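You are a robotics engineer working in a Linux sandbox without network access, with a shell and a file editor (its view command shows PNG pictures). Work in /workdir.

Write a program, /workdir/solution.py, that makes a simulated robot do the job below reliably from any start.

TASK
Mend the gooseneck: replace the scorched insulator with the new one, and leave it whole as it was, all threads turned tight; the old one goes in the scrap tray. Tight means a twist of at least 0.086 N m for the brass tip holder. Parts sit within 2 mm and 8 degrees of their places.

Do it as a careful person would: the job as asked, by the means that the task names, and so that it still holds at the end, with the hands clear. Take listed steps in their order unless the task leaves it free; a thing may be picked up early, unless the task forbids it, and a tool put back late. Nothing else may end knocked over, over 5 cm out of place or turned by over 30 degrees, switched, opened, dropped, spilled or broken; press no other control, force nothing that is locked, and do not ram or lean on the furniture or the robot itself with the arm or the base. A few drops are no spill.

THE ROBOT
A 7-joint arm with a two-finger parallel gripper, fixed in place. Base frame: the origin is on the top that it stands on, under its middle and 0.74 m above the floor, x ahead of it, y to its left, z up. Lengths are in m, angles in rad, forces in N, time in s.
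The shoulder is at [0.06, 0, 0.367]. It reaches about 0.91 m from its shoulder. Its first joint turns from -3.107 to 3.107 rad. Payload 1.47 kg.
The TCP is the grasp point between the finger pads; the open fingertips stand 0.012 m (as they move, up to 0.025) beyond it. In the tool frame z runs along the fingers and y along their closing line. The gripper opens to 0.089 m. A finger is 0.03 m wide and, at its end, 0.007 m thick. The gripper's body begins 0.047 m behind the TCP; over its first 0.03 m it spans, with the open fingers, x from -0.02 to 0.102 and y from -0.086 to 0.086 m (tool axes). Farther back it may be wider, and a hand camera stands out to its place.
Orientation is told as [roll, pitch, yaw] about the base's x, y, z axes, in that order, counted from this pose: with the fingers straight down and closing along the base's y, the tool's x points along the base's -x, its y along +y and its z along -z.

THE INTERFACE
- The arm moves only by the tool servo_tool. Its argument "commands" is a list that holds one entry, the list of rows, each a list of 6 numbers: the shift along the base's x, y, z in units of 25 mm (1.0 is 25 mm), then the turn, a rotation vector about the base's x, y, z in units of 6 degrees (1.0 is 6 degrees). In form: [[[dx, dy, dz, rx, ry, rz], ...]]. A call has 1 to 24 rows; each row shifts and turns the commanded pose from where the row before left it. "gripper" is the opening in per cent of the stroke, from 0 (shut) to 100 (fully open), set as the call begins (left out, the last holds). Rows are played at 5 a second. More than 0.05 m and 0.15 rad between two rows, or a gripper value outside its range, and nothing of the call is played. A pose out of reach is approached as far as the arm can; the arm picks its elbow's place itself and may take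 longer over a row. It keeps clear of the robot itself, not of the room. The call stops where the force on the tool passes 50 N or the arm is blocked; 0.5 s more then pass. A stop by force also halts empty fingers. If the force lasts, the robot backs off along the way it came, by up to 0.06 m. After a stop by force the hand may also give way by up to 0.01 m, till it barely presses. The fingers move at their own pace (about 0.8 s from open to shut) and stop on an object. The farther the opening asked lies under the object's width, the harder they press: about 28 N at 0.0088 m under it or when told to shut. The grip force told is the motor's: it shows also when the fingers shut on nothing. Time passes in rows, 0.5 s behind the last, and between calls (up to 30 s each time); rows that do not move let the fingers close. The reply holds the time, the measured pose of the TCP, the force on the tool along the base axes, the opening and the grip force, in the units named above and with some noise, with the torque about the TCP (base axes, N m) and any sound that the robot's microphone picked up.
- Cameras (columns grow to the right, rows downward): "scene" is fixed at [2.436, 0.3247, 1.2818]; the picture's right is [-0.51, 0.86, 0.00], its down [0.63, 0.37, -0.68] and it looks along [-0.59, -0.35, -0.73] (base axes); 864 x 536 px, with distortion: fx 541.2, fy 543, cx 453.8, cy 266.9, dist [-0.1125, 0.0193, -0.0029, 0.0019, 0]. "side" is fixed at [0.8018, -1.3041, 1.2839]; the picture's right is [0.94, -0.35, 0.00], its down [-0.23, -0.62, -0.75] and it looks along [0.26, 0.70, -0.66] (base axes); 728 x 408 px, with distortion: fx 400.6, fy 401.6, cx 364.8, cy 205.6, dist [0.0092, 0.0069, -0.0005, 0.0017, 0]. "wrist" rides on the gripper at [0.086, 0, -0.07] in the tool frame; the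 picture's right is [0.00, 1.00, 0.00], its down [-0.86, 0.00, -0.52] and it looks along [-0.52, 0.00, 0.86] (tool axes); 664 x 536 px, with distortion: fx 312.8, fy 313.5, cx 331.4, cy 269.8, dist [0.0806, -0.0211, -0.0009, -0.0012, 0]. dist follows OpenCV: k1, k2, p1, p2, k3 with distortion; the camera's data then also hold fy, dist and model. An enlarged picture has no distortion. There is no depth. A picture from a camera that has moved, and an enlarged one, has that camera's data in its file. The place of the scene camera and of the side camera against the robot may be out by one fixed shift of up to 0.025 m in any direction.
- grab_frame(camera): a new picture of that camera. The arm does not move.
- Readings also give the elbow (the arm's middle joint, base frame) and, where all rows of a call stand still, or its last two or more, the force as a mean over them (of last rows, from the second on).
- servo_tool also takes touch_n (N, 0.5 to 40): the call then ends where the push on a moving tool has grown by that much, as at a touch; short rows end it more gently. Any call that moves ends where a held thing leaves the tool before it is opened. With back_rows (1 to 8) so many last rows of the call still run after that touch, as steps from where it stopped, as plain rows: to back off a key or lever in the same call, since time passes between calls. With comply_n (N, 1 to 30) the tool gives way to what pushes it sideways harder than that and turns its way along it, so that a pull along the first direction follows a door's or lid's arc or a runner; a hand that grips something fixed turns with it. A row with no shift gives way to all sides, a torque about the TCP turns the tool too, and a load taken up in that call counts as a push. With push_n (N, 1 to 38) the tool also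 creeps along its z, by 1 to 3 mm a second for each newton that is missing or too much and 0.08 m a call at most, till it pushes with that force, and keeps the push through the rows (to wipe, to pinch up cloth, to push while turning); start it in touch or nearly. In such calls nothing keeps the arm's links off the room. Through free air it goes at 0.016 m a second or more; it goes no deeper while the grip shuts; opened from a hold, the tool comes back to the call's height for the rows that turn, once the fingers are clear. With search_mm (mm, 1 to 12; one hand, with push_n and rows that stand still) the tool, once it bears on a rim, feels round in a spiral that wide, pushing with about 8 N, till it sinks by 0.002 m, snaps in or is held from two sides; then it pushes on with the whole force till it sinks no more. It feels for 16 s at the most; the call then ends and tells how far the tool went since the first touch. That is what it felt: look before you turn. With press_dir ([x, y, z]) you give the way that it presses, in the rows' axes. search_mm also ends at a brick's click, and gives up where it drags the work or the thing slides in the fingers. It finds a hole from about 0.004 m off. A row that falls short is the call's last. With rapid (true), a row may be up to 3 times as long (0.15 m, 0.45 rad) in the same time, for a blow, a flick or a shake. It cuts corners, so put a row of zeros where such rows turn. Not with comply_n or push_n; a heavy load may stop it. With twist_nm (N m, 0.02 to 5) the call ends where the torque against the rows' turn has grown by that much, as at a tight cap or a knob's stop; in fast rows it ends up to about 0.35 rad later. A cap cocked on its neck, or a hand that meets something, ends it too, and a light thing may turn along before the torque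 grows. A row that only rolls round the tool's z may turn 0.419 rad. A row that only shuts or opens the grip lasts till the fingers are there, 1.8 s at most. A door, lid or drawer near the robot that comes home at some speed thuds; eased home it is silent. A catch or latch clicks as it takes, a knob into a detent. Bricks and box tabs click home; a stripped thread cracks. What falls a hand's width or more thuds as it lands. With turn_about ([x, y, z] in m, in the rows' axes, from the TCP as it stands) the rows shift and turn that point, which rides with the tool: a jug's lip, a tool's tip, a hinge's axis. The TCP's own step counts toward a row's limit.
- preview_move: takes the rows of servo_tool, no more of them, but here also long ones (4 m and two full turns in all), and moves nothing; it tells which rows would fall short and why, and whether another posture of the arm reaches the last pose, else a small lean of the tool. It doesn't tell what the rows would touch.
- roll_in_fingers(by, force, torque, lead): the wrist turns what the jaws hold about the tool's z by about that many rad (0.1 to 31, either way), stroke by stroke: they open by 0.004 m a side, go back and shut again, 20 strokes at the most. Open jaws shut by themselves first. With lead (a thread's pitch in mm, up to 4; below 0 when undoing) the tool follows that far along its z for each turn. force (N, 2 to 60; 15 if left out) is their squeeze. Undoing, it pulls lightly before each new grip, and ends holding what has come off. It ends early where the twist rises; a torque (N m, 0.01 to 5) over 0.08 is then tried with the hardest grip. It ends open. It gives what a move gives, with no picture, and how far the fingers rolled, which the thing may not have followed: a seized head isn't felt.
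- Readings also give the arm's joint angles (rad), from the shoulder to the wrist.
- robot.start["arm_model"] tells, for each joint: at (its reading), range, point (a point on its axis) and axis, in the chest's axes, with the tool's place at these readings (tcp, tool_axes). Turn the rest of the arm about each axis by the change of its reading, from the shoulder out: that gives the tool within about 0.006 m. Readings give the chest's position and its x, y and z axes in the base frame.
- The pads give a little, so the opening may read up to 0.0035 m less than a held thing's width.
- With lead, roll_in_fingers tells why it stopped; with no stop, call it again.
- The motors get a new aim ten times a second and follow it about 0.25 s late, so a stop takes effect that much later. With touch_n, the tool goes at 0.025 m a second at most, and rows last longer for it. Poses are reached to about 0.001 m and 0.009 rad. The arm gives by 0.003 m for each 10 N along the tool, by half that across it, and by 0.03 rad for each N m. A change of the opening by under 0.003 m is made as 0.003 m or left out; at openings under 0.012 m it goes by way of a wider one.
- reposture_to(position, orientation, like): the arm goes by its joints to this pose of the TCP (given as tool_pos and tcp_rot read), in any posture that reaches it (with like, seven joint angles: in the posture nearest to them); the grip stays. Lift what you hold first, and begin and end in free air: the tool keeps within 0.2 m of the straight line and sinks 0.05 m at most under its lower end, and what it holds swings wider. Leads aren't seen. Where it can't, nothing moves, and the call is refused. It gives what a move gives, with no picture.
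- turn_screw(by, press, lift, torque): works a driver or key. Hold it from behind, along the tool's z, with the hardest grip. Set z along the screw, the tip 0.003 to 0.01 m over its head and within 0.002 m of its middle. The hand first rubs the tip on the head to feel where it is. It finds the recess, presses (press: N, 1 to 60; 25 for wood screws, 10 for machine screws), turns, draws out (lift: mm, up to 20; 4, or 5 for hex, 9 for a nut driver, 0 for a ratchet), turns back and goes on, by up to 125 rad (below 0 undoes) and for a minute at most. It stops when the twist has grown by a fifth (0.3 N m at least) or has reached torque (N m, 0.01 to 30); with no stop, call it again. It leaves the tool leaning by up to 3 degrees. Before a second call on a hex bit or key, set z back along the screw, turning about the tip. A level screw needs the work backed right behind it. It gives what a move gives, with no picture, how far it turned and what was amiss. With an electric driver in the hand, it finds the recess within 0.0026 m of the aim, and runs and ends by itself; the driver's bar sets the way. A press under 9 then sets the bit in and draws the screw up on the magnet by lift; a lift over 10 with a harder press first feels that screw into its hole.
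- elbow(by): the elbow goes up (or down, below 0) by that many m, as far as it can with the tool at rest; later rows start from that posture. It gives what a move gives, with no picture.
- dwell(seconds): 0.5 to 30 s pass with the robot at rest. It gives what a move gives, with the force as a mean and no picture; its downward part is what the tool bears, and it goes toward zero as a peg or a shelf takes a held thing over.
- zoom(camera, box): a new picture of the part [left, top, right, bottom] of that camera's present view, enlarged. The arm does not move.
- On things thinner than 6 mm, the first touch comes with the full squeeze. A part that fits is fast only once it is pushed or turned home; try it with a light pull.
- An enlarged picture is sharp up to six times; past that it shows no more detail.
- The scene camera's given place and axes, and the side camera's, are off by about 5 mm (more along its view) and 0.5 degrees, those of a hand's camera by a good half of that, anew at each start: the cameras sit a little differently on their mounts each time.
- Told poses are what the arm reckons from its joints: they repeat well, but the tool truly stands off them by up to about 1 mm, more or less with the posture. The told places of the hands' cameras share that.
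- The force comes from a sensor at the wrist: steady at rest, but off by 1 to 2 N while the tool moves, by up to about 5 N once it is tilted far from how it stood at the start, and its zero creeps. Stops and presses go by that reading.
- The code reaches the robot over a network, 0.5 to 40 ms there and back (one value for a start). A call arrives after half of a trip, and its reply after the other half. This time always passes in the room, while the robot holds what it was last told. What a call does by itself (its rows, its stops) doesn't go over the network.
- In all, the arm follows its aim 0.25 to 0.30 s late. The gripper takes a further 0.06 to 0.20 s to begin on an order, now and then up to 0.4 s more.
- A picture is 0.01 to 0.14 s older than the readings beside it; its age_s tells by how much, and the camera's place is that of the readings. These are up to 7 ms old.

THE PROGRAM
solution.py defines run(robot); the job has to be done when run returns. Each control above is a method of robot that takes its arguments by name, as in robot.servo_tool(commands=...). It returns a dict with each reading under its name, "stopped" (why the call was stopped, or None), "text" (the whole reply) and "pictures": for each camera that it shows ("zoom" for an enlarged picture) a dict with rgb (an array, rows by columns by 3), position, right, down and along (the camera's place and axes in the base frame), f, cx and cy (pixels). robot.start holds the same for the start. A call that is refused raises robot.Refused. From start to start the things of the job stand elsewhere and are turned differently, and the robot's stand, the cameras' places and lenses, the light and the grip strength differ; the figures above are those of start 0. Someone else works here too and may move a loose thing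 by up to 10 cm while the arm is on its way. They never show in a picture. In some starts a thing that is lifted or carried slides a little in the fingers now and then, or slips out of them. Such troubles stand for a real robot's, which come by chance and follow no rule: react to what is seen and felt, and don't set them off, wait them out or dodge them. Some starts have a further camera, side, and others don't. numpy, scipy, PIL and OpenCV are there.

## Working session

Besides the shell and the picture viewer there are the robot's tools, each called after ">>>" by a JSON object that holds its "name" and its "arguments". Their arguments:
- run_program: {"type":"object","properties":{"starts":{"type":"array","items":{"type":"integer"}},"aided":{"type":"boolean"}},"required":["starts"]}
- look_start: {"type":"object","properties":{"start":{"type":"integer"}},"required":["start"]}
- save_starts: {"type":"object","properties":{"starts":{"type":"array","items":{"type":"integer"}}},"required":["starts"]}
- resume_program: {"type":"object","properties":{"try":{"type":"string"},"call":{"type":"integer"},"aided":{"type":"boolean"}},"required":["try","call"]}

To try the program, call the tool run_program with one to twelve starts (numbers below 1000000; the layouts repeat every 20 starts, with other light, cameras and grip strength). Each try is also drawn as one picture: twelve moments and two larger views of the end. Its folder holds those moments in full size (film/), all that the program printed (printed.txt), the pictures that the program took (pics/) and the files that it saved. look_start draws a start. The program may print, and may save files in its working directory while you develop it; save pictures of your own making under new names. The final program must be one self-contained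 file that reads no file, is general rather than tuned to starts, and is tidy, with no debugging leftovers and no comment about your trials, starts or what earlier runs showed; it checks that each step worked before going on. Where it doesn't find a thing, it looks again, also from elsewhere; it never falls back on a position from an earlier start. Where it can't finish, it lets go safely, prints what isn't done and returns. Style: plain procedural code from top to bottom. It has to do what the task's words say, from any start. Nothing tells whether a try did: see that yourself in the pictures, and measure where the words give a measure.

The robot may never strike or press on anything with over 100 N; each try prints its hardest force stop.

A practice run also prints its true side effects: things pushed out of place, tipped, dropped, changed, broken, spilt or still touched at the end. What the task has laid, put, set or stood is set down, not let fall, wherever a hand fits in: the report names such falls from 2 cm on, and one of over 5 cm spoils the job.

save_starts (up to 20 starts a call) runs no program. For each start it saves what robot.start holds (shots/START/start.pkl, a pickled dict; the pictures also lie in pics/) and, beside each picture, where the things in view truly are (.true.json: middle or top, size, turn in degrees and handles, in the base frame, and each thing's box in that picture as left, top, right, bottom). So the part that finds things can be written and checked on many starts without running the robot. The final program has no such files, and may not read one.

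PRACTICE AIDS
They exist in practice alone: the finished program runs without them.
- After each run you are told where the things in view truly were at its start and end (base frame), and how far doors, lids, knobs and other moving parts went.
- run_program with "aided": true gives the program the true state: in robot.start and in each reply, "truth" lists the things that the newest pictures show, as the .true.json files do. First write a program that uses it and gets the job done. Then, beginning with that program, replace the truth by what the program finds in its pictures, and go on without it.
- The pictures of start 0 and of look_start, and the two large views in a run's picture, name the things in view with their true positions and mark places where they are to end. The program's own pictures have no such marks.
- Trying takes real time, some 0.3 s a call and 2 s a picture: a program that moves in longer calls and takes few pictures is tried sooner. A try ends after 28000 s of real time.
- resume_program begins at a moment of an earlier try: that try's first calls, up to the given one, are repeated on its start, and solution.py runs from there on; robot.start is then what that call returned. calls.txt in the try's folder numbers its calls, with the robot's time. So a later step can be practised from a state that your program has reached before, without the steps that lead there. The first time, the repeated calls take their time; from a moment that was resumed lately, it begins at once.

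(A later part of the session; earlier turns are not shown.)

```bash
cd /workdir && ls && wc -l src/* && cat mk.sh && cat src/10_head.py src/20_geom.py src/30_match.py
```

```text
__pycache__
dev
mk.sh
pics
runs
shots
solution.py
src
start0
   76 src/10_head.py
   83 src/20_geom.py
  160 src/30_match.py
  123 src/40_map.py
  148 src/50_move.py
  365 src/60_look.py
  112 src/70_plan.py
  180 src/80_handle.py
  114 src/90_job.py
 1361 total
#!/bin/bash
# mk.sh final | dev [extra.py]
cd /workdir
if [ "$1" = final ]; then cat src/*.py > solution.py; else cat src/*.py dev/footer.py $2 > solution.py; fi
python -m py_compile solution.py && wc -l solution.py
"""Mend the gooseneck of a MIG torch: swap its scorched insulator for the new one.

The shroud, the diffuser and the tip holder are taken off and stood on the bench, the old
insulator goes in the scrap tray, and the stack is built up again on the new insulator.
Parts are found by matching their outlines in enlarged pictures of the wrist camera.
Lengths are in m, but for the parts' sections, which are in mm.
"""
from types import SimpleNamespace

import cv2
import numpy as np
from scipy.optimize import least_squares
from scipy.spatial.transform import Rotation

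X, Y, Z = np.eye(3)

job = SimpleNamespace()     # what is known of the robot and the bench; filled in by run()


class Trouble(Exception):
    """A step did not work and has to be done again."""


class GiveUp(Exception):
    """The job cannot be finished."""


# ---------------------------------------------------------------- the parts

def make_part(name, section, hexagon=0.0, **facts):
    """A turned part. section: its (radius, height) corners; hexagon: how high its flats reach.

    seat: the height of its foot on the neck; entry: how low it gets there without force, and
    leeway: how far over that it may be let go; grip: the TCP's height over its foot when it is
    taken from above; narrowest: the least opening that can hold it; rests: the tilts in degrees
    at which it can lie on the bench; hem, slant: how far from its foot, and at what pitch of
    the hand, it is best taken when it lies on its side.
    """
    section = np.array(section, float)
    solid = np.zeros((800, 200), np.uint8)
    cv2.fillPoly(solid, [np.round(section * 10).astype(np.int32) + [0, 10]], 1)
    return SimpleNamespace(name=name, section=section / 1000, hexagon=hexagon / 1000,
                           solid=cv2.erode(solid, np.ones((5, 5), np.uint8)) > 0,
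                           radius=section[:, 0].max() / 1000, length=section[:, 1].max() / 1000,
                           place=None, **facts)


INSULATOR = dict(section=[(6.3, 0), (13.5, 0), (13.5, 4), (10, 4), (10, 13.5), (9.5, 14), (6.3, 14)],
                 seat=0.100, entry=0.100, leeway=0.016, grip=0.031, narrowest=0.016, rests=(0, 90, 110, 180),
                 hem=-0.001, slant=-14)
OLD = make_part('scorched insulator', **INSULATOR)
NEW = make_part('new insulator', **INSULATOR)
HOLDER = make_part('tip holder', [(4, 0), (8.5, 0), (8.5, 14), (6, 14), (6, 26.8), (4.3, 27.8),
                                  (4.3, 38), (4.5, 38), (4.5, 50), (2.4, 56), (0, 56), (0, 10),
                                  (4, 10)], hexagon=14,
                   seat=0.114, entry=0.119, leeway=0.0022, grip=0.028, narrowest=0.004, rests=(0, 95), hem=0.0, slant=-14)
DIFFUSER = make_part('gas diffuser', [(6.3, 0), (9, 0), (9.5, 0.5), (9.5, 15.5), (9, 16), (6.3, 16)],
                     seat=0.128, entry=0.128, leeway=0.012, grip=0.029, narrowest=0.015, rests=(0, 90), hem=0.0, slant=-7)
SHROUD = make_part('gas shroud', [(10.5, 0), (13.45, 0), (13.45, 16), (13, 22), (13, 45),
                                  (10.5, 68), (7.9, 68)],
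                   seat=0.104, entry=0.106, leeway=0.012, grip=0.044, narrowest=0.0195, rests=(0, 90, 180), hem=0.012, slant=-21)
MOUTH = make_part('mouth of the shroud', [(7.9, 0), (10.5, 0), (10.5, 0.01), (7.9, 0.01)], seat=0.172)
STUD = make_part('neck', [(0, 0), (13, 0), (13, 5), (6, 5), (6, 17.5), (5, 18.5), (4, 18.5),
                          (4, 26.3), (3, 27.5), (0, 27.5)], seat=0.095)
PARTS = (OLD, NEW, HOLDER, DIFFUSER, SHROUD)

THREAD_PITCH = 0.00125
SEATED = 0.0013             # how far over its seat a part may seem to be
TIGHT = 0.15                # N m, with a margin over what the task asks for

PLATE_SIZE = np.array([0.3, 0.1, 0.012])
TRAY_SIZE = np.array([0.13, 0.1, 0.03])
TRAY_FLOOR = 0.004
NECK_TO_PLATE = 0.1         # from the neck to the middle of the torch's plate
# The torch's tube and its clamps: from, to (along the plate, from the neck), half width, top.
TORCH_BOXES = ((-0.012, 0.13, 0.013, 0.072), (0.125, 0.25, 0.031, 0.09))


# ---------------------------------------------------------------- geometry

def unit(v):
    return v / (np.linalg.norm(v, axis=-1, keepdims=True) + 1e-12)


def wrap(angle):
    return (angle + np.pi) % (2 * np.pi) - np.pi


def heading(v):
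    return np.arctan2(v[1], v[0])


def turned(vector):
    """The rotation matrix of a rotation vector."""
    return Rotation.from_rotvec(vector).as_matrix()


def pose(point, frame=np.eye(3)):
    """A pose as a 4 x 4 matrix. That of a part lies in its foot, with z along its axis."""
    result = np.eye(4)
    result[:3, :3], result[:3, 3] = frame, point
    return result


def shifted(place, shift):
    return pose(shift) @ place


def apply(place, points):
    return points @ place[:3, :3].T + place[:3, 3]


def at(point, height):
    return np.array([point[0], point[1], height])


def apart(a, b):
    """The level distance between points."""
    return np.linalg.norm((a - b)[..., :2], axis=-1)


def levelled(place):
    """The axes of a pose with z set straight up or down, whichever is nearer."""
    up = np.sign(place[2, 2])
    return turned(Z * heading(place[:3, 0])) @ np.diag([1, up, up])


def middle(part, place):
    return apply(place, Z * part.length / 2)


def circle(part, r, z, angle):
    """Points round a part at one corner of its section, in its own frame."""
    if part.hexagon and r == part.radius:
        r = r / np.cos(angle % (np.pi / 3) - np.pi / 6)
    return np.stack([r * np.cos(angle), r * np.sin(angle), np.full(len(angle), z)], -1)


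def skin(part, place):
    """Points on the surface of a part."""
    angle = np.linspace(0, 2 * np.pi, 24, endpoint=False)
    return apply(place, np.concatenate([circle(part, r, z, angle) for r, z in part.section]))


def lowest(part, place):
    return skin(part, place)[:, 2].min()


def pierces(part, place, points, eye):
    """Which lines of sight from points to the eye pass through a part."""
    points, eye = apply(np.linalg.inv(place), points), apply(np.linalg.inv(place), eye)
    rays = points[:, None] + unit(eye - points)[:, None] * np.geomspace(0.0005, 0.07, 70)[:, None]
    radius = np.hypot(rays[..., 0], rays[..., 1])
    if part.hexagon:
        angle = np.arctan2(rays[..., 1], rays[..., 0]) % (np.pi / 3) - np.pi / 6
        flats = (rays[..., 2] < part.hexagon) & (radius > 0.007)
        radius = np.where(flats, radius * np.cos(angle), radius)
    return part.solid[np.clip(np.round(rays[..., 2] * 1e4 + 10).astype(int), 0, 799),
                      np.minimum(np.round(radius * 1e4).astype(int), 199)].any(1)


# ---------------------------------------------------------------- matching outlines

def make_view(picture, mount=np.eye(4)):
    """A picture with its camera; mount is how the camera truly sits, against its told pose."""
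    axes = np.array([picture['right'], picture['down'], picture['along']]).T
    told = pose(picture['position'], Rotation.from_matrix(axes).as_matrix())
    return SimpleNamespace(rgb=np.asarray(picture['rgb'], np.float32), told=told,
                           camera=told @ mount,
                           f=np.array([picture['f'], picture.get('fy', picture['f'])]),
                           centre=np.array([picture['cx'], picture['cy']]),
                           dist=picture.get('dist'), tool=None, gap=0.0, blockers=[], edges={})


def project(view, points):
    """Pixels of points; those that the lens cannot see lie far outside the picture."""
    local = apply(np.linalg.inv(view.camera), points)
    xy = local[..., :2] / np.maximum(local[..., 2:], 1e-4)
    r2 = (xy ** 2).sum(-1, keepdims=True)
    if view.dist is not None:
        k1, k2, p1, p2, k3 = view.dist
        p = np.array([p2, p1])
        xy = xy * (1 + r2 * (k1 + r2 * (k2 + r2 * k3)) + 2 * (xy @ p)[..., None]) + r2 * p
    return np.where(r2 < 2.2, xy * view.f + view.centre, -1e4)


def sample(image, pixels):
    """The image's values at a two-dimensional array of pixels, zero outside it."""
    pixels = np.clip(pixels, -1e4, 1e4).astype(np.float32)
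    return cv2.remap(image, pixels[..., 0], pixels[..., 1], cv2.INTER_LINEAR)


def behind_hand(view, points):
    """Which points the fingers hide from the wrist camera."""
    to_tool = np.linalg.inv(view.tool)
    points, eye = apply(to_tool, points), apply(to_tool, view.camera[:3, 3])
    hidden = np.zeros(points.shape[:-1], bool)
    for x in (-0.014, 0.0, 0.014):
        share = (x - eye[0]) / (points[..., 0] - eye[0] - 1e-9)
        _, y, z = np.moveaxis(eye + share[..., None] * (points - eye), -1, 0)
        outside = np.abs(y) - view.gap / 2
        finger = (outside > -0.0005) & (outside < 0.012 + 0.9 * (0.026 - z)) & (z < 0.026)
        hidden |= (share > 0) & (share < 1) & (finger | (z < -0.04))
    return hidden


def outline(view, part, place):
    """The edges of a part that the camera sees: points on them and their directions."""
    eye = apply(np.linalg.inv(place), view.camera[:3, 3])
    lines = []
    for before, (r, z), after in zip(np.roll(part.section, 1, 0), part.section,
                                     np.roll(part.section, -1, 0)):
        bend = unit((r, z) - before) @ unit(after - (r, z))
        if r > 0 and bend < 0.8:
            lines.append(circle(part, r, z, np.linspace(0, 2 * np.pi, 73)))
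        rise = after[1] - z
        if rise > 0.003:
            slope = (after[0] - r) / rise
            graze = (r + slope * (eye[2] - z)) / np.hypot(*eye[:2])
            if z < part.hexagon:
                angles = np.arange(6) * np.pi / 3
            else:
                angles = heading(eye) + np.arccos(np.clip(graze, -1, 1)) * np.array([-1, 1])
                angles = angles[:2 * int(abs(graze) < 1)]
            for low, high in zip(circle(part, r, z, angles), circle(part, *after, angles)):
                lines.append(np.linspace(low, high, int(rise / 0.001) + 1))
    points = apply(place, np.concatenate([(line[1:] + line[:-1]) / 2 for line in lines]))
    steps = np.concatenate([np.diff(line, axis=0) for line in lines]) @ place[:3, :3].T

    hidden = pierces(part, place, points, view.camera[:3, 3])
    for other in view.blockers:
        if other is not part and apart(other.place[:3, 3], place[:3, 3]) < 0.06:
            hidden |= pierces(other, other.place, points, view.camera[:3, 3])
    if view.tool is not None:
        hidden |= behind_hand(view, points)
    return points[~hidden], steps[~hidden]


def edge_field(view, blur):
    """Per pixel the doubled direction of the colour gradient, of length 1 at a clear edge."""
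    blur = round(2 ** (np.round(2 * np.log2(max(blur, 1.2))) / 2), 1)
    if blur not in view.edges:
        smooth = cv2.GaussianBlur(view.rgb, (0, 0), blur)
        gx = cv2.Sobel(smooth, cv2.CV_32F, 1, 0, scale=blur / 8)
        gy = cv2.Sobel(smooth, cv2.CV_32F, 0, 1, scale=blur / 8)
        xx, yy, xy = [cv2.transform(g, np.ones((1, 3))) for g in (gx * gx, gy * gy, gx * gy)]
        faint = 0.05 * cv2.transform(smooth, np.ones((1, 3)) / 3) + 0.6
        view.edges[blur] = np.dstack([xx - yy, 2 * xy]) / (xx + yy + faint ** 2)[..., None]
    return view.edges[blur]


def pixels_per_m(view, point):
    return view.f[0] / np.linalg.norm(point - view.camera[:3, 3])


def support(view, part, place, shifts, blur):
    """For each shift of the part, how well the picture's edges bear out its outline (up to 1)."""
    points, steps = outline(view, part, place)
    if len(points) < 20:
        return np.zeros(len(shifts))
    along = project(view, points + steps) - project(view, points)
    weight = np.linalg.norm(along, axis=1) + 1e-9
    wanted = np.stack([along[:, 1] ** 2 - along[:, 0] ** 2, -2 * along[:, 0] * along[:, 1]], -1)
    field = edge_field(view, blur * pixels_per_m(view, points.mean(0)))
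    found = sample(field, project(view, points + shifts[:, None]))
    return (found * wanted / weight[:, None]).sum((1, 2)) / weight.sum()


def refine(view, part, place, shifts, turns):
    """Draw the outline onto the nearest edges. The rows of shifts and of turns give the ways
    the part is free to move, each as long as that move is likely to be."""
    smooth = cv2.GaussianBlur(view.rgb, (0, 0), 1.0)
    moved = np.zeros(len(shifts) + len(turns))
    for reach in (0.0012, 0.001, 0.0008, 0.0006, 0.0005, 0.0004, 0.0003):
        points, steps = outline(view, part, place)
        if len(points) < 20:
            break
        pivot, pixels = middle(part, place), project(view, points)
        normal = unit(project(view, points + steps) - pixels) @ np.array([[0, 1], [-1, 0]])
        span = max(reach * pixels_per_m(view, pivot), 2.0)
        offsets = np.linspace(-span, span, 25)
        across = sample(smooth, pixels[:, None] + offsets[:, None] * normal[:, None])
        slope = np.linalg.norm(np.gradient(across, offsets, axis=1), axis=2)
        slope /= across.mean((1, 2))[:, None] + 10
        peak = (slope / (slope.max(1, keepdims=True) + 1e-6)) ** 8 + 1e-9
        error = peak @ offsets / peak.sum(1)
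        trust = np.minimum(slope.max(1) / 0.05, 1) ** 2 * (np.abs(error) < 0.85 * span)
        motions = [np.broadcast_to(s, points.shape) for s in shifts]
        motions += [np.cross(t, points - pivot) for t in turns]
        effect = np.stack([((project(view, points + 0.01 * m) - pixels) * normal).sum(1) * 100
                           for m in motions], 1)
        change = np.zeros(len(moved))
        for _ in range(6):
            weight = 0.1 * trust / (1 + ((error - effect @ change) / (0.3 * span)) ** 2) ** 2
            change = np.linalg.solve(effect.T * weight @ effect + np.eye(len(moved)),
                                     effect.T * weight @ error - moved)
        moved += change
        turn = turned(change[len(shifts):] @ np.reshape(turns, (-1, 3)))
        place = pose(pivot + change[:len(shifts)] @ np.array(shifts), turn) @ shifted(place, -pivot)
    return place


def grid(first, second, reach):
    """Shifts within reach along two directions."""
    steps = np.arange(-reach, reach + 1e-6, max(0.001, reach / 20))
    shifts = (steps[:, None, None] * first + steps[:, None] * second).reshape(-1, 3)
    return shifts[np.linalg.norm(shifts, axis=1) <= reach * 1.05]


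def match(view, part, guesses, offsets, shifts, turns=()):
    """Try each guessed pose at all offsets and refine the best; gives (support, pose)."""
    tried = []
    for guess in guesses:
        scores = support(view, part, guess, offsets, 0.0005)
        tried.append((scores.max(), shifted(guess, offsets[scores.argmax()])))
    tried.sort(key=lambda entry: -entry[0])
    refined = [refine(view, part, place, shifts, turns) for _, place in tried[:3]]
    scores = [support(view, part, place, np.zeros((1, 3)), 0.0002)[0] for place in refined]
    return max(scores), refined[int(np.argmax(scores))]
```

```bash
cd /workdir && cat src/40_map.py src/50_move.py src/60_look.py
```

```text
# ---------------------------------------------------------------- mapping the bench

CELL = 0.003
CELLS = np.stack(np.meshgrid(*[np.arange(-1, 1, CELL)] * 2, [0.0]), -1)[:, :, 0]


def colours(view):
    """Masks of the bench's green, the torch plate's blue, the tray's red and the whole picture."""
    r, g, b = np.moveaxis(np.log(cv2.GaussianBlur(view.rgb, (0, 0), 0.8) + 4), -1, 0)
    green = (g - r > 0.07) & (g - b > 0.05) & (g - b < 0.5) & (2 * g - r - b > 0.22)
    blue = (b - g > 0.09) & (b - r > 0.11)
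    red = (r - g > 0.45) & (np.abs(g - b) < 0.35)
    return np.dstack([green, blue, red, np.ones_like(red)]).astype(np.float32)


def chart(views, height):
    """Maps of where any of the views shows green, blue, red, anything, taken to be that high."""
    maps = np.zeros(CELLS.shape[:2] + (4,), bool)
    for view in views:
        shown = sample(colours(view), project(view, CELLS + Z * height)) > 0.5
        if view.tool is not None:
            shown &= ~behind_hand(view, CELLS + Z * height)[..., None]
        maps |= shown
    return np.moveaxis(maps, -1, 0)


def lookup(layer, points):
    """A map layer's values at points."""
    index = np.clip(np.round((points[..., :2] + 1) / CELL).astype(int), 0, len(CELLS) - 1)
    return layer[index[..., 1], index[..., 0]]


def disc(radius):
    return cv2.getStructuringElement(cv2.MORPH_ELLIPSE, (2 * int(radius / CELL) + 1,) * 2)


def depth_inside(mask):
    return cv2.distanceTransform(mask.astype(np.uint8), cv2.DIST_L2, 5) * CELL


def bench_top(green):
    """The bench as a mask: the rectangle round all large green patches."""
    green = cv2.morphologyEx(green.astype(np.uint8), cv2.MORPH_OPEN, disc(0.012))
    patches = cv2.findContours(green, cv2.RETR_EXTERNAL, cv2.CHAIN_APPROX_SIMPLE)[0]
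    patches = [patch for patch in patches if cv2.contourArea(patch) * CELL ** 2 > 0.02]
    top = np.zeros_like(green)
    if patches:
        corners = cv2.boxPoints(cv2.minAreaRect(np.concatenate(patches)))
        cv2.fillConvexPoly(top, np.round(corners).astype(np.int32), 1)
    return top > 0


def fit_box(own, green, size):
    """The pose of the rectangle that covers most of its own colour and least green, or None."""
    own = cv2.morphologyEx(own.astype(np.uint8), cv2.MORPH_OPEN, disc(0.003))
    evidence = own - (green & (own == 0)).astype(np.float32)
    half = int(np.hypot(*size[:2]) / 2 / CELL) + 4
    likely = cv2.blur(np.float32(own), (half, half)) * cv2.blur(np.float32(green), (2 * half,) * 2)
    row, column = np.unravel_index(likely.argmax(), own.shape)
    window = np.s_[max(row - 2 * half, 0):row + 2 * half, max(column - 2 * half, 0):column + 2 * half]
    y, x = np.mgrid[-half:half + 1, -half:half + 1] * CELL
    best, found = 0.15, None
    for angle in np.radians(np.arange(0, 180, 1.5)):
        out = np.maximum(np.abs(x * np.cos(angle) + y * np.sin(angle)) - size[0] / 2,
                         np.abs(y * np.cos(angle) - x * np.sin(angle)) - size[1] / 2)
        box = np.clip(0.5 - out / CELL, 0, 1)
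        score = cv2.filter2D(evidence[window], -1, box / box.sum(), borderType=cv2.BORDER_CONSTANT)
        if score.max() > best:
            best = score.max()
            found = pose(CELLS[window][np.unravel_index(score.argmax(), score.shape)], turned(Z * angle))
    return found


def within(box, size, points, margin=0.0):
    """Whether points lie over a rectangle."""
    local = apply(np.linalg.inv(box), points)
    return (np.abs(local[..., :2]) < size[:2] / 2 + margin).all(-1)


def floor_under(point):
    """The height of what a thing rests on there: the torch's plate, the tray or the bench."""
    if within(job.torch @ pose(X * NECK_TO_PLATE), PLATE_SIZE, point):
        return PLATE_SIZE[2]
    return TRAY_FLOOR if job.tray is not None and within(job.tray, TRAY_SIZE, point) else 0.0


def neck(height=0.0):
    """A point on the axis of the neck."""
    return at(job.torch[:3, 3], height)


def stack_top():
    return max(skin(part, part.place)[:, 2].max() for part in job.stack)


def on_neck(part):
    return any(other is part for other in job.stack)


def leave_neck(part):
    job.stack = [other for other in job.stack if other is not part]


def slab(start, end, half_width, height):
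    """Points that cover a level rectangle."""
    x, y = np.meshgrid(np.linspace(start, end, int((end - start) / 0.005) + 2),
                       np.linspace(-half_width, half_width, int(half_width / 0.0025) + 2))
    return np.stack([x.ravel(), y.ravel(), np.full(x.size, height)], -1)


def obstacles(but):
    """Points on top of everything that the hand has to miss, but for one part."""
    plate = (NECK_TO_PLATE - PLATE_SIZE[0] / 2, NECK_TO_PLATE + PLATE_SIZE[0] / 2,
             PLATE_SIZE[1] / 2, PLATE_SIZE[2])
    points = [job.clutter] + [apply(job.torch, slab(*box)) for box in (plate, *TORCH_BOXES)]
    points += [skin(part, part.place) for part in (STUD, *PARTS)
               if part is not but and part.place is not None]
    if job.tray is not None:
        rim = slab(-TRAY_SIZE[0] / 2, TRAY_SIZE[0] / 2, TRAY_SIZE[1] / 2, TRAY_SIZE[2])
        points.append(apply(job.tray, rim[~within(np.eye(4), TRAY_SIZE, rim, -0.007)]))
    return np.concatenate(points)


# ---------------------------------------------------------------- moving

SHOULDER = np.array([0.06, 0.0, 0.367])
DOWN = np.diag([-1.0, 1.0, -1.0])       # the tool's axes at zero roll, pitch and yaw
FULL_OPENING = 0.0888
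FINGERTIP = 0.0255                      # how far the nearly shut fingers reach past the TCP
SAFE_HEIGHT = 0.215                     # the empty hand passes over the whole torch


def hand(point, yaw, pitch=0.0):
    """A tool pose with a level closing line. A pitch over zero raises the camera's side."""
    return pose(point, turned(Z * yaw) @ turned(Y * pitch) @ DOWN)


def angles_of(tool):
    return Rotation.from_matrix(tool[:3, :3] @ DOWN).as_euler('xyz')


def natural_yaw(point):
    """The yaw that leaves the last joint in the middle of its range, with the camera outward."""
    return heading(point - SHOULDER) - np.pi


def swing_of(tool):
    """About how far the last joint is from the middle of its range in this pose."""
    return wrap(natural_yaw(tool[:3, 3]) - angles_of(tool)[2])


def in_reach(tool):
    wrist = apply(tool, Z * -0.244) - SHOULDER
    return np.linalg.norm(wrist) < 0.7 and np.hypot(*wrist[:2]) > 0.2 and abs(swing_of(tool)) < 2.7


def tool_now():
    frame = Rotation.from_euler('xyz', job.reading['tcp_rot']).as_matrix() @ DOWN
    return pose(job.reading['tool_pos'], frame)


def follow(path, **options):
    """Lead the tool through a list of poses; gives whether a touch or a twist stopped it."""
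    rows = []
    for start, end in zip([job.aim] + path, path):
        turn = Rotation.from_matrix(end[:3, :3] @ start[:3, :3].T).as_rotvec()
        rows.append(np.r_[(end - start)[:3, 3] / 0.025, turn / np.radians(6)].tolist())
    for first in range(0, len(rows), 24):
        job.reading = job.robot.servo_tool(commands=[rows[first:first + 24]], **options)
        stopped, short = job.reading['stopped'] or '', 'out of reach' in job.reading['text']
        if stopped or short:
            break
    astray = np.linalg.norm((tool_now() - path[-1])[:3, 3]) > 0.002
    job.aim = tool_now() if stopped or short or astray else path[-1]
    part = job.held
    if part is not None and (job.reading['finger_gap'] < part.narrowest or 'left the tool' in stopped):
        job.held = part.place = None
        raise Trouble(f'the {part.name} slipped out of the fingers')
    if short:
        raise Trouble('a pose was out of reach')
    return bool(stopped)


def move(goal, step=0.03, turn=0.14, unwind=False, **options):
    """Go straight to a pose. With unwind, turn whichever way keeps the last joint in range."""
    start, end = job.aim[:3, 3], goal[:3, 3]
    first = angles_of(job.aim)
    change = wrap(angles_of(goal) - first)
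    if unwind:
        joint = job.reading['joint angles'][6] + wrap(natural_yaw(end) - natural_yaw(start))
        change[2] = joint - wrap(joint - change[2])
    count = int(np.ceil(max(np.linalg.norm(end - start) / step, np.abs(change).sum() / turn) - 0.01))
    path = [pose(start + share * (end - start),
                 Rotation.from_euler('xyz', first + share * change).as_matrix() @ DOWN)
            for share in np.linspace(0, 1, count + 1)[1:]]
    return count > 0 and follow(path, **options)


def move_gently(goal, **options):
    """Move through what should be free air, ready to stop at a touch."""
    if move(goal, step=0.02, touch_n=5, **options):
        raise Trouble('the hand touched something on its way')


def at_height(tool, height):
    return pose(at(tool[:3, 3], height), tool[:3, :3])


def move_exactly(goal, **options):
    """Move on from where the tool reads to be, which takes out the error of the last move."""
    job.aim = tool_now()
    return move(goal, **options)


def set_opening(gap):
    follow([job.aim], gripper=100 * gap / FULL_OPENING)
    job.aim = tool_now()


def let_go(gap):
    if job.held is not None:
        job.held.place = tool_now() @ job.hold
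        job.held = None
    set_opening(gap)


def hang(tool):
    """How far below the TCP the fingers or the held part reach in this pose."""
    depth = FINGERTIP + 0.004
    if job.held is not None:
        depth = max(depth, tool[2, 3] - lowest(job.held, tool @ job.hold))
        if not job.hold_seen:
            depth = FINGERTIP + job.held.length
    return depth


def passing_height(*tools):
    if job.held is None:
        return SAFE_HEIGHT
    return stack_top() + 0.012 + max(hang(tool) for tool in tools)


def rise():
    """Go straight up until the hand and what it holds can pass over the neck."""
    height = passing_height(job.aim)
    if job.aim[2, 3] < height - 0.002:
        move(at_height(job.aim, height), step=0.012)


def travel(goal):
    """Rise and go to the pose over the goal at which the neck can still be passed."""
    rise()
    ends = [hand(tool[:3, 3], yaw, min(pitch, 0.55))
            for tool in (job.aim, goal) for _, pitch, yaw in [angles_of(tool)]]
    height = max(passing_height(job.aim, goal, *ends), goal[2, 3])
    go = move if job.held is None else move_gently
    if angles_of(job.aim)[1] > 0.6 or job.aim[2, 3] < height - 0.004:
        go(at_height(ends[0], max(height, job.aim[2, 3])))
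    go(at_height(ends[1], height), unwind=True)
    move(at_height(goal, height))


def hover(point, swing=0.0, height=SAFE_HEIGHT):
    """Bring the hand over a point; where the arm does not reach so far, lean towards it."""
    distance = apart(point, SHOULDER)
    near = np.clip(distance, 0.25, 0.66)
    point = at(SHOULDER + unit(at(point - SHOULDER, 0)) * near, height)
    pitch = np.arctan2(distance - near, height) if swing == 0 else 0.0
    travel(hand(point, natural_yaw(point) - swing, np.clip(pitch, 0, 0.5)))


# ---------------------------------------------------------------- looking

CLEAR = 0.55                # the support at which a match is believed
SURVEY_HEIGHT = 0.32
NO_SHIFT = np.zeros((1, 3))


def wrist_view(picture):
    view = make_view(picture, job.mount)
    view.tool = view.told @ np.linalg.inv(job.eye)
    view.gap, view.blockers = job.reading['finger_gap'], job.stack
    return view


def look():
    return wrist_view(job.robot.grab_frame(camera='wrist')['pictures']['wrist'])


def zoom(points, margin):
    """An enlarged wrist picture of some points and of what is within a margin of them."""
    job.lens.camera = tool_now() @ job.eye @ job.mount
    size = np.array(job.lens.rgb.shape[1::-1])
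    pixels = np.clip(project(job.lens, np.reshape(points, (-1, 3))), 0, size)
    span = np.ptp(pixels, axis=0) + 2 * margin * pixels_per_m(job.lens, np.reshape(points, (-1, 3))[0])
    span = size * np.clip((span / size).max(), 1 / 6, 1)
    corner = np.clip((pixels.min(0) + pixels.max(0) - span) / 2, 0, size - span)
    box = np.round(np.r_[corner, corner + span]).astype(int).tolist()
    return wrist_view(job.robot.zoom(camera='wrist', box=box)['pictures']['zoom'])


def spins(part, place):
    """A part's pose at each turn about its axis that makes it look different."""
    return [place @ pose(NO_SHIFT[0], turned(Z * angle))
            for angle in np.radians(range(0, 60, 10) if part.hexagon else [0])]


def spin_freedom(part, place):
    return [place[:3, 2] * 0.2] if part.hexagon else []


def shift_torch(point):
    """Take note that the neck stands at this point."""
    shift = at(point, 0) - neck()
    job.torch = shifted(job.torch, shift)
    for part in job.stack:
        part.place = shifted(part.place, shift)


def see_neck(reach=0.01):
    """Measure where the neck is, by the topmost part on it; gives the support of the match."""
    top = job.stack[-1]
    view = zoom(skin(top, top.place), reach + 0.004)
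    level = [X * 0.01, Y * 0.01]
    score, place = match(view, top, spins(top, top.place), grid(X, Y, reach), level,
                         spin_freedom(top, top.place))
    if score > CLEAR:
        shift_torch(neck() + (place - top.place)[:3, 3])
        if top in (OLD, NEW, DIFFUSER):     # these have play, so ask what they sit on
            core = job.stack[-2]
            shift_torch(neck() + (refine(view, core, core.place, level, []) - core.place)[:3, 3])
    return score


def see_on_neck(part):
    """Whether the part sits on the neck, at whatever height; notes its pose."""
    frame = part.place[:3, :3] if on_neck(part) else turned(Z * natural_yaw(neck()))
    below = max(other.place[2, 3] + other.length for other in job.stack if other is not part)
    seated = pose(neck(part.seat), frame)
    view = zoom(np.r_[skin(part, seated), [neck(below + part.length / 2)]], 0.01)
    for heights in ([part.seat], np.arange(part.seat + 0.004, below + 0.002, 0.004)):
        guesses = [guess for height in heights for guess in spins(part, at_height(seated, height))]
        score, place = match(view, part, guesses, grid(X, Y, 0.005), np.eye(3) * 0.003,
                             [X * 0.03, Y * 0.03] + spin_freedom(part, seated))
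        if score > CLEAR + 0.05 and apart(place[:3, 3], neck()) < 0.008:
            if abs(place[2, 3] - part.seat) < SEATED:
                place = refine(view, part, pose(at(place[:3, 3], part.seat), levelled(place)),
                               [X * 0.01, Y * 0.01], spin_freedom(part, seated))
            leave_neck(part)
            if part in (HOLDER, SHROUD) and place[2, 3] < part.entry + 0.001:
                shift_torch(place[:3, 3])
            part.place = place
            job.stack.append(part)
            return True
    return False


def resting_match(view, part, guesses, reach):
    """Match a part that rests on a level surface."""
    axis = guesses[0][:3, 2]
    lying = abs(axis[2]) < 0.8
    score, place = match(view, part, guesses, grid(X, Y, reach), [X * 0.01, Y * 0.01],
                         [Z * 0.2] if lying or part.hexagon else [])
    if lying:
        axis = place[:3, 2]
        turns = [Z * 0.1, unit(np.cross(Z, axis)) * 0.1] + spin_freedom(part, place)
        score, place = match(view, part, [place], NO_SHIFT, [X * 0.01, Y * 0.01, Z * 0.002], turns)
    if part in (OLD, NEW, DIFFUSER) and is_white(view, part, place) != (part is NEW):
        score = 0.0
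    return score, place


def is_white(view, part, place):
    """Whether a part is pale and colourless against the surface round it."""
    points = skin(part, place)
    centre = middle(part, place)
    own = sample(view.rgb, project(view, centre + 0.85 * (points - centre))[None])[0]
    around = sample(view.rgb, project(view, centre + 0.025 * unit(points - centre))[None])[0]
    r, g, b = np.percentile(own, 65, axis=0) + 4
    return bool(g > 1.1 * np.median(around[:, 1]) and r < 1.22 * g)


def see_resting(part, reach=0.012):
    """Whether the part rests about where it is thought to; notes its pose."""
    guess = part.place
    if abs(guess[2, 2]) > 0.8:
        guess = pose(guess[:3, 3], levelled(guess))
    guess = shifted(guess, Z * (floor_under(middle(part, guess)) - lowest(part, guess)))
    view = zoom(skin(part, guess), reach + 0.004)
    score, place = resting_match(view, part, spins(part, guess), reach)
    if score > CLEAR:
        part.place = place
    return score > CLEAR


def identify(part, point):
    """Match a part, in every way that it can rest, at a blob; gives (support, pose)."""
    view = zoom(point, 0.7 * part.length + 0.025)
    sight, floor = point - view.camera[:3, 3], floor_under(point)
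    found = []
    for tilt in np.radians(part.rests):
        lying = np.sin(tilt) > 0.5
        guesses = []
        for yaw in np.arange(0, 2 * np.pi, min(0.005 / part.length, 0.2) if lying else 7):
            frame = turned(Z * (yaw + natural_yaw(point))) @ turned(Y * tilt) @ turned(Z * np.pi / 6)
            centred = pose(-frame[:, 2] * part.length / 2, frame)
            height = floor - lowest(part, centred)
            guess = shifted(centred, point + sight * (height - point[2]) / sight[2])
            guesses += [guess] if lying else spins(part, guess)
        found.append(resting_match(view, part, guesses, 0.006 + 0.15 * part.length))
        if found[-1][0] > 0.78:
            break
    return max(found, key=lambda entry: entry[0])


def blobs(view):
    """Points on small things that lie on the bench, on the plate or in the tray."""
    green, blue, red, seen = chart([view], 0.01)
    if job.tray is not None:
        red &= within(job.tray, TRAY_SIZE, CELLS, 0.02)
    odd = (seen & job.ground & ~(green | blue | red)).astype(np.uint8)
    eye = view.camera[:3, 3]
    solids = [np.r_[slab(*box), slab(*box[:3], box[3] - 0.03)] for box in TORCH_BOXES]
    solids = [apply(job.torch, solid) for solid in solids]
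    solids.append(np.concatenate([skin(part, part.place) for part in job.stack]
                                 + [skin(STUD, pose(neck(0.05)))]))
    for solid in solids:
        shadow = eye + (solid - eye) * ((0.01 - eye[2]) / (solid[:, 2:] - eye[2]))
        cv2.fillConvexPoly(odd, cv2.convexHull(np.int32(np.round((shadow[:, :2] + 1) / CELL))), 0)
    odd = cv2.morphologyEx(odd, cv2.MORPH_CLOSE, disc(0.003))
    odd = cv2.morphologyEx(odd, cv2.MORPH_OPEN, np.ones((3, 3), np.uint8))
    _, _, stats, centres = cv2.connectedComponentsWithStats(odd)
    return [at(centre * CELL - 1, 0.01) for centre, area in zip(centres, stats[:, 4] * CELL ** 2)
            if 1.2e-4 < area < 4e-3]


def search(part):
    """Look over the bench from one place after another until the part is found."""
    near = neck() if part.place is None else part.place[:3, 3]
    part.place = None
    along = job.torch[:3, 0]
    places = [(neck() + along * 0.06, swing) for swing in (0, 2.1, -2.1)]
    places += [(neck() + turned(Z * angle) @ along * 0.18, 0) for angle in np.arange(5) * 1.257]
    for point, swing in places:
        hover(point, swing, SURVEY_HEIGHT)
        view = look()
        known = [middle(other, other.place) for other in PARTS if other.place is not None]
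        points = [p for p in blobs(view) if apart(p, near) < 0.55]
        points.sort(key=lambda p: apart(p, near) + any(apart(p, k) < 0.02 for k in known))
        best, place = CLEAR + 0.05, None
        for point in points[:6]:
            score, found = identify(part, point)
            taken = any(np.linalg.norm(middle(part, found) - k) < 0.01 for k in known)
            if score > best and not (taken and score < 0.78):
                best, place = score, found
            if best > 0.75:
                break
        if place is not None:
            part.place = place
            return
    raise GiveUp(f'the {part.name} is nowhere to be seen')


def find(part):
    """Look for a part where it was left, then on the neck, then all over the bench."""
    if part.place is not None and not on_neck(part):
        hover(middle(part, part.place))
        if see_resting(part):
            return
    if part is not OLD or not on_neck(NEW):
        hover(neck())
        if see_on_neck(part):
            return
        if on_neck(part) or see_neck() < CLEAR:
            find_torch()
            hover(neck())
            if see_on_neck(part):
                return
    leave_neck(part)
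    search(part)


def see_held():
    """Measure how the held part sits in the fingers; gives whether it could be made out."""
    part = job.held
    expected = tool_now() @ job.hold
    for slides, tips, reach in (([0], [0], 0.004),
                                (np.arange(0, part.length, 0.007), np.arange(-4, 5) * 0.1, 0.006)):
        view = zoom(np.r_[skin(part, expected), skin(part, expected) - Z * slides[-1]], 0.008)
        expected = view.tool @ job.hold
        across, closing, along = view.tool[:3, :3].T
        pad = apply(view.tool, Z * 0.018)
        guesses = [pose(pad, turned(closing * tip)) @ shifted(expected, -Z * slide - pad)
                   for slide in slides for tip in tips]
        score, place = match(view, part, guesses, grid(across, along, reach),
                             [across * 0.004, closing * 0.001, along * 0.004],
                             [closing * 0.06, across * 0.01] + spin_freedom(part, expected))
        job.hold_seen = score > CLEAR
        if job.hold_seen:
            job.hold = np.linalg.inv(view.tool) @ place
            break
    return job.hold_seen


# ---------------------------------------------------------------- getting to know the bench

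def find_plate_roughly():
    """The plate's pose from the room's cameras, or else by sweeping the wrist camera round."""
    views = [make_view(picture) for name, picture in job.robot.start['pictures'].items()
             if name != 'wrist']
    for bearing in (0, 0, 0.7, 1.4, 0.7, 0, -0.7, -1.4):
        for view in views:
            green, blue, _, _ = chart([view], 0.01)
            job.bench = bench_top(green)
            plate = fit_box(blue & job.bench, green, PLATE_SIZE)
            if plate is not None:
                return plate
        hover(SHOULDER + turned(Z * bearing) @ X * 0.5, height=0.42)
        views = [look(), make_view(job.robot.grab_frame(camera='scene')['pictures']['scene'])]
    raise GiveUp('the torch is nowhere to be seen')


def find_torch():
    """Find the plate with the wrist camera, and the neck at one of its ends."""
    centre = apply(job.torch, X * NECK_TO_PLATE)
    views = []
    for swing in (0, 1.6, -1.6):
        hover(centre + unit(at(centre - SHOULDER, 0)) * 0.04, swing, SURVEY_HEIGHT + 0.03)
        views.append(look())
        green, blue, _, _ = chart(views, PLATE_SIZE[2])
        plate = fit_box(blue & (apart(CELLS, centre) < 0.33), green, PLATE_SIZE)
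        if plate is None:
            continue
        ends = [plate @ pose(NO_SHIFT[0], turned(Z * angle)) @ pose(-X * NECK_TO_PLATE)
                for angle in (0, np.pi)]
        for end in sorted(ends, key=lambda end: apart(end[:3, 3], neck())):
            shift_torch(end[:3, 3])
            job.torch = end
            hover(neck(), height=SURVEY_HEIGHT)
            if see_neck(0.025) > CLEAR:
                return
    raise GiveUp('the neck of the torch is nowhere to be seen')


def calibrate():
    """Work out how the wrist camera truly sits, by watching the shroud's mouth from all round.
    Gives the wide pictures taken on the way, or nothing if the sightings disagree."""
    sightings, pictures, eyes = [], [], []

    def misfit(unknown):
        mount = pose(unknown[:3], turned(unknown[3:6]))
        mouth = at(unknown[6:], MOUTH.seat)
        errors = [(apply(np.linalg.inv(told @ mount), mouth) - seen) / (0.00015, 0.00015, 0.0008)
                  for told, seen in sightings]
        return np.concatenate(errors + [unknown[:3] / 0.005, unknown[3:6] / 0.006])

    for swing, aside, height in ((0, 0, 0.32), (0, 0, 0.215), (1.8, 0, 0.215), (1.8, 0.05, 0.3),
                                 (-1.8, -0.05, 0.3), (-1.8, 0, 0.215)):
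        hover(neck() + turned(Z * (natural_yaw(neck()) - swing)) @ Y * aside, swing, height)
        view = zoom(neck(MOUTH.seat), 0.024)
        view.blockers = []
        sight = unit(neck(MOUTH.seat) - view.camera[:3, 3])
        guesses = [pose(neck(MOUTH.seat) + sight * depth) for depth in np.arange(-3, 4) * 0.005]
        score, place = match(view, MOUTH, guesses, grid(X, Y, 0.012), np.eye(3) * 0.01)
        if score < CLEAR:
            continue
        sightings.append((view.told, apply(np.linalg.inv(view.camera), place[:3, 3])))
        eyes.append(np.linalg.inv(tool_now()) @ view.told)
        fit = least_squares(misfit, np.r_[np.zeros(6), neck()[:2]], x_scale=1e-3, loss='soft_l1')
        job.mount = pose(fit.x[:3], turned(fit.x[3:6]))
        shift_torch(fit.x[6:])
        if height > SAFE_HEIGHT:
            pictures.append(job.robot.grab_frame(camera='wrist')['pictures']['wrist'])
    if len(sightings) < 5 or np.abs(fit.fun).max() > 5:
        job.mount = np.eye(4)
        return []
    turn = Rotation.from_matrix(np.array(eyes)[:, :3, :3]).mean().as_matrix()
    job.eye = pose(np.mean(eyes, axis=0)[:3, 3], turn)
    return [wrist_view(picture) for picture in pictures]


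def see_tray(views):
    """Whether the views show the scrap tray; notes its pose."""
    green, _, red, _ = chart(views, TRAY_SIZE[2])
    tray = fit_box(red & job.bench, green, TRAY_SIZE)
    if tray is not None:
        job.tray = tray
    return tray is not None


def find_tray():
    """Look at the tray from right over it, after searching round the torch if need be."""
    for point, swing in [(None, 0)] + [(neck(), swing) for swing in (2.1, 0, -2.1)]:
        if point is not None:
            hover(point, swing, SURVEY_HEIGHT)
            see_tray([look()])
        if job.tray is not None:
            hover(job.tray[:3, 3], height=0.25)
            if see_tray([look()]):
                return
    raise GiveUp('the scrap tray is nowhere to be seen')


def map_bench(views):
    """Note where the bench is free, and how high the things are that are not part of the job."""
    roughly = cv2.dilate(np.uint8(job.bench), disc(0.06)) > 0
    green = chart(views, 0.0)[0] & roughly
    job.bench = bench_top(green | (depth_inside(job.bench) > 0.05))
    see_tray(views)
    known = green | within(job.torch @ pose(X * NECK_TO_PLATE), PLATE_SIZE, CELLS, 0.012)
    if job.tray is not None:
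        known |= within(job.tray, TRAY_SIZE, CELLS, 0.02)
    strange = cv2.morphologyEx(np.uint8(job.bench & ~known), cv2.MORPH_OPEN, disc(0.022)) > 0
    job.ground = job.bench & ~strange
    job.room, job.inland = depth_inside(green), depth_inside(job.bench)
    heights = np.minimum(0.02 + 2 * depth_inside(strange), 0.3)
    job.clutter = (CELLS + heights[..., None] * Z)[::3, ::3][strange[::3, ::3]]


def survey():
    """Find the torch, calibrate the wrist camera on it and map the bench."""
    plate = find_plate_roughly()
    if apart(apply(plate, X), SHOULDER) > apart(apply(plate, -X), SHOULDER):
        plate = plate @ pose(NO_SHIFT[0], turned(Z * np.pi))
    job.torch = plate @ pose(-X * NECK_TO_PLATE)
    for part in job.stack:
        part.place = pose(neck(part.seat), turned(Z * natural_yaw(neck())))
    for _ in range(3):
        find_torch()
        views = calibrate()
        if views:
            map_bench(views)
            return
    raise GiveUp('the wrist camera could not be calibrated on the shroud')
```

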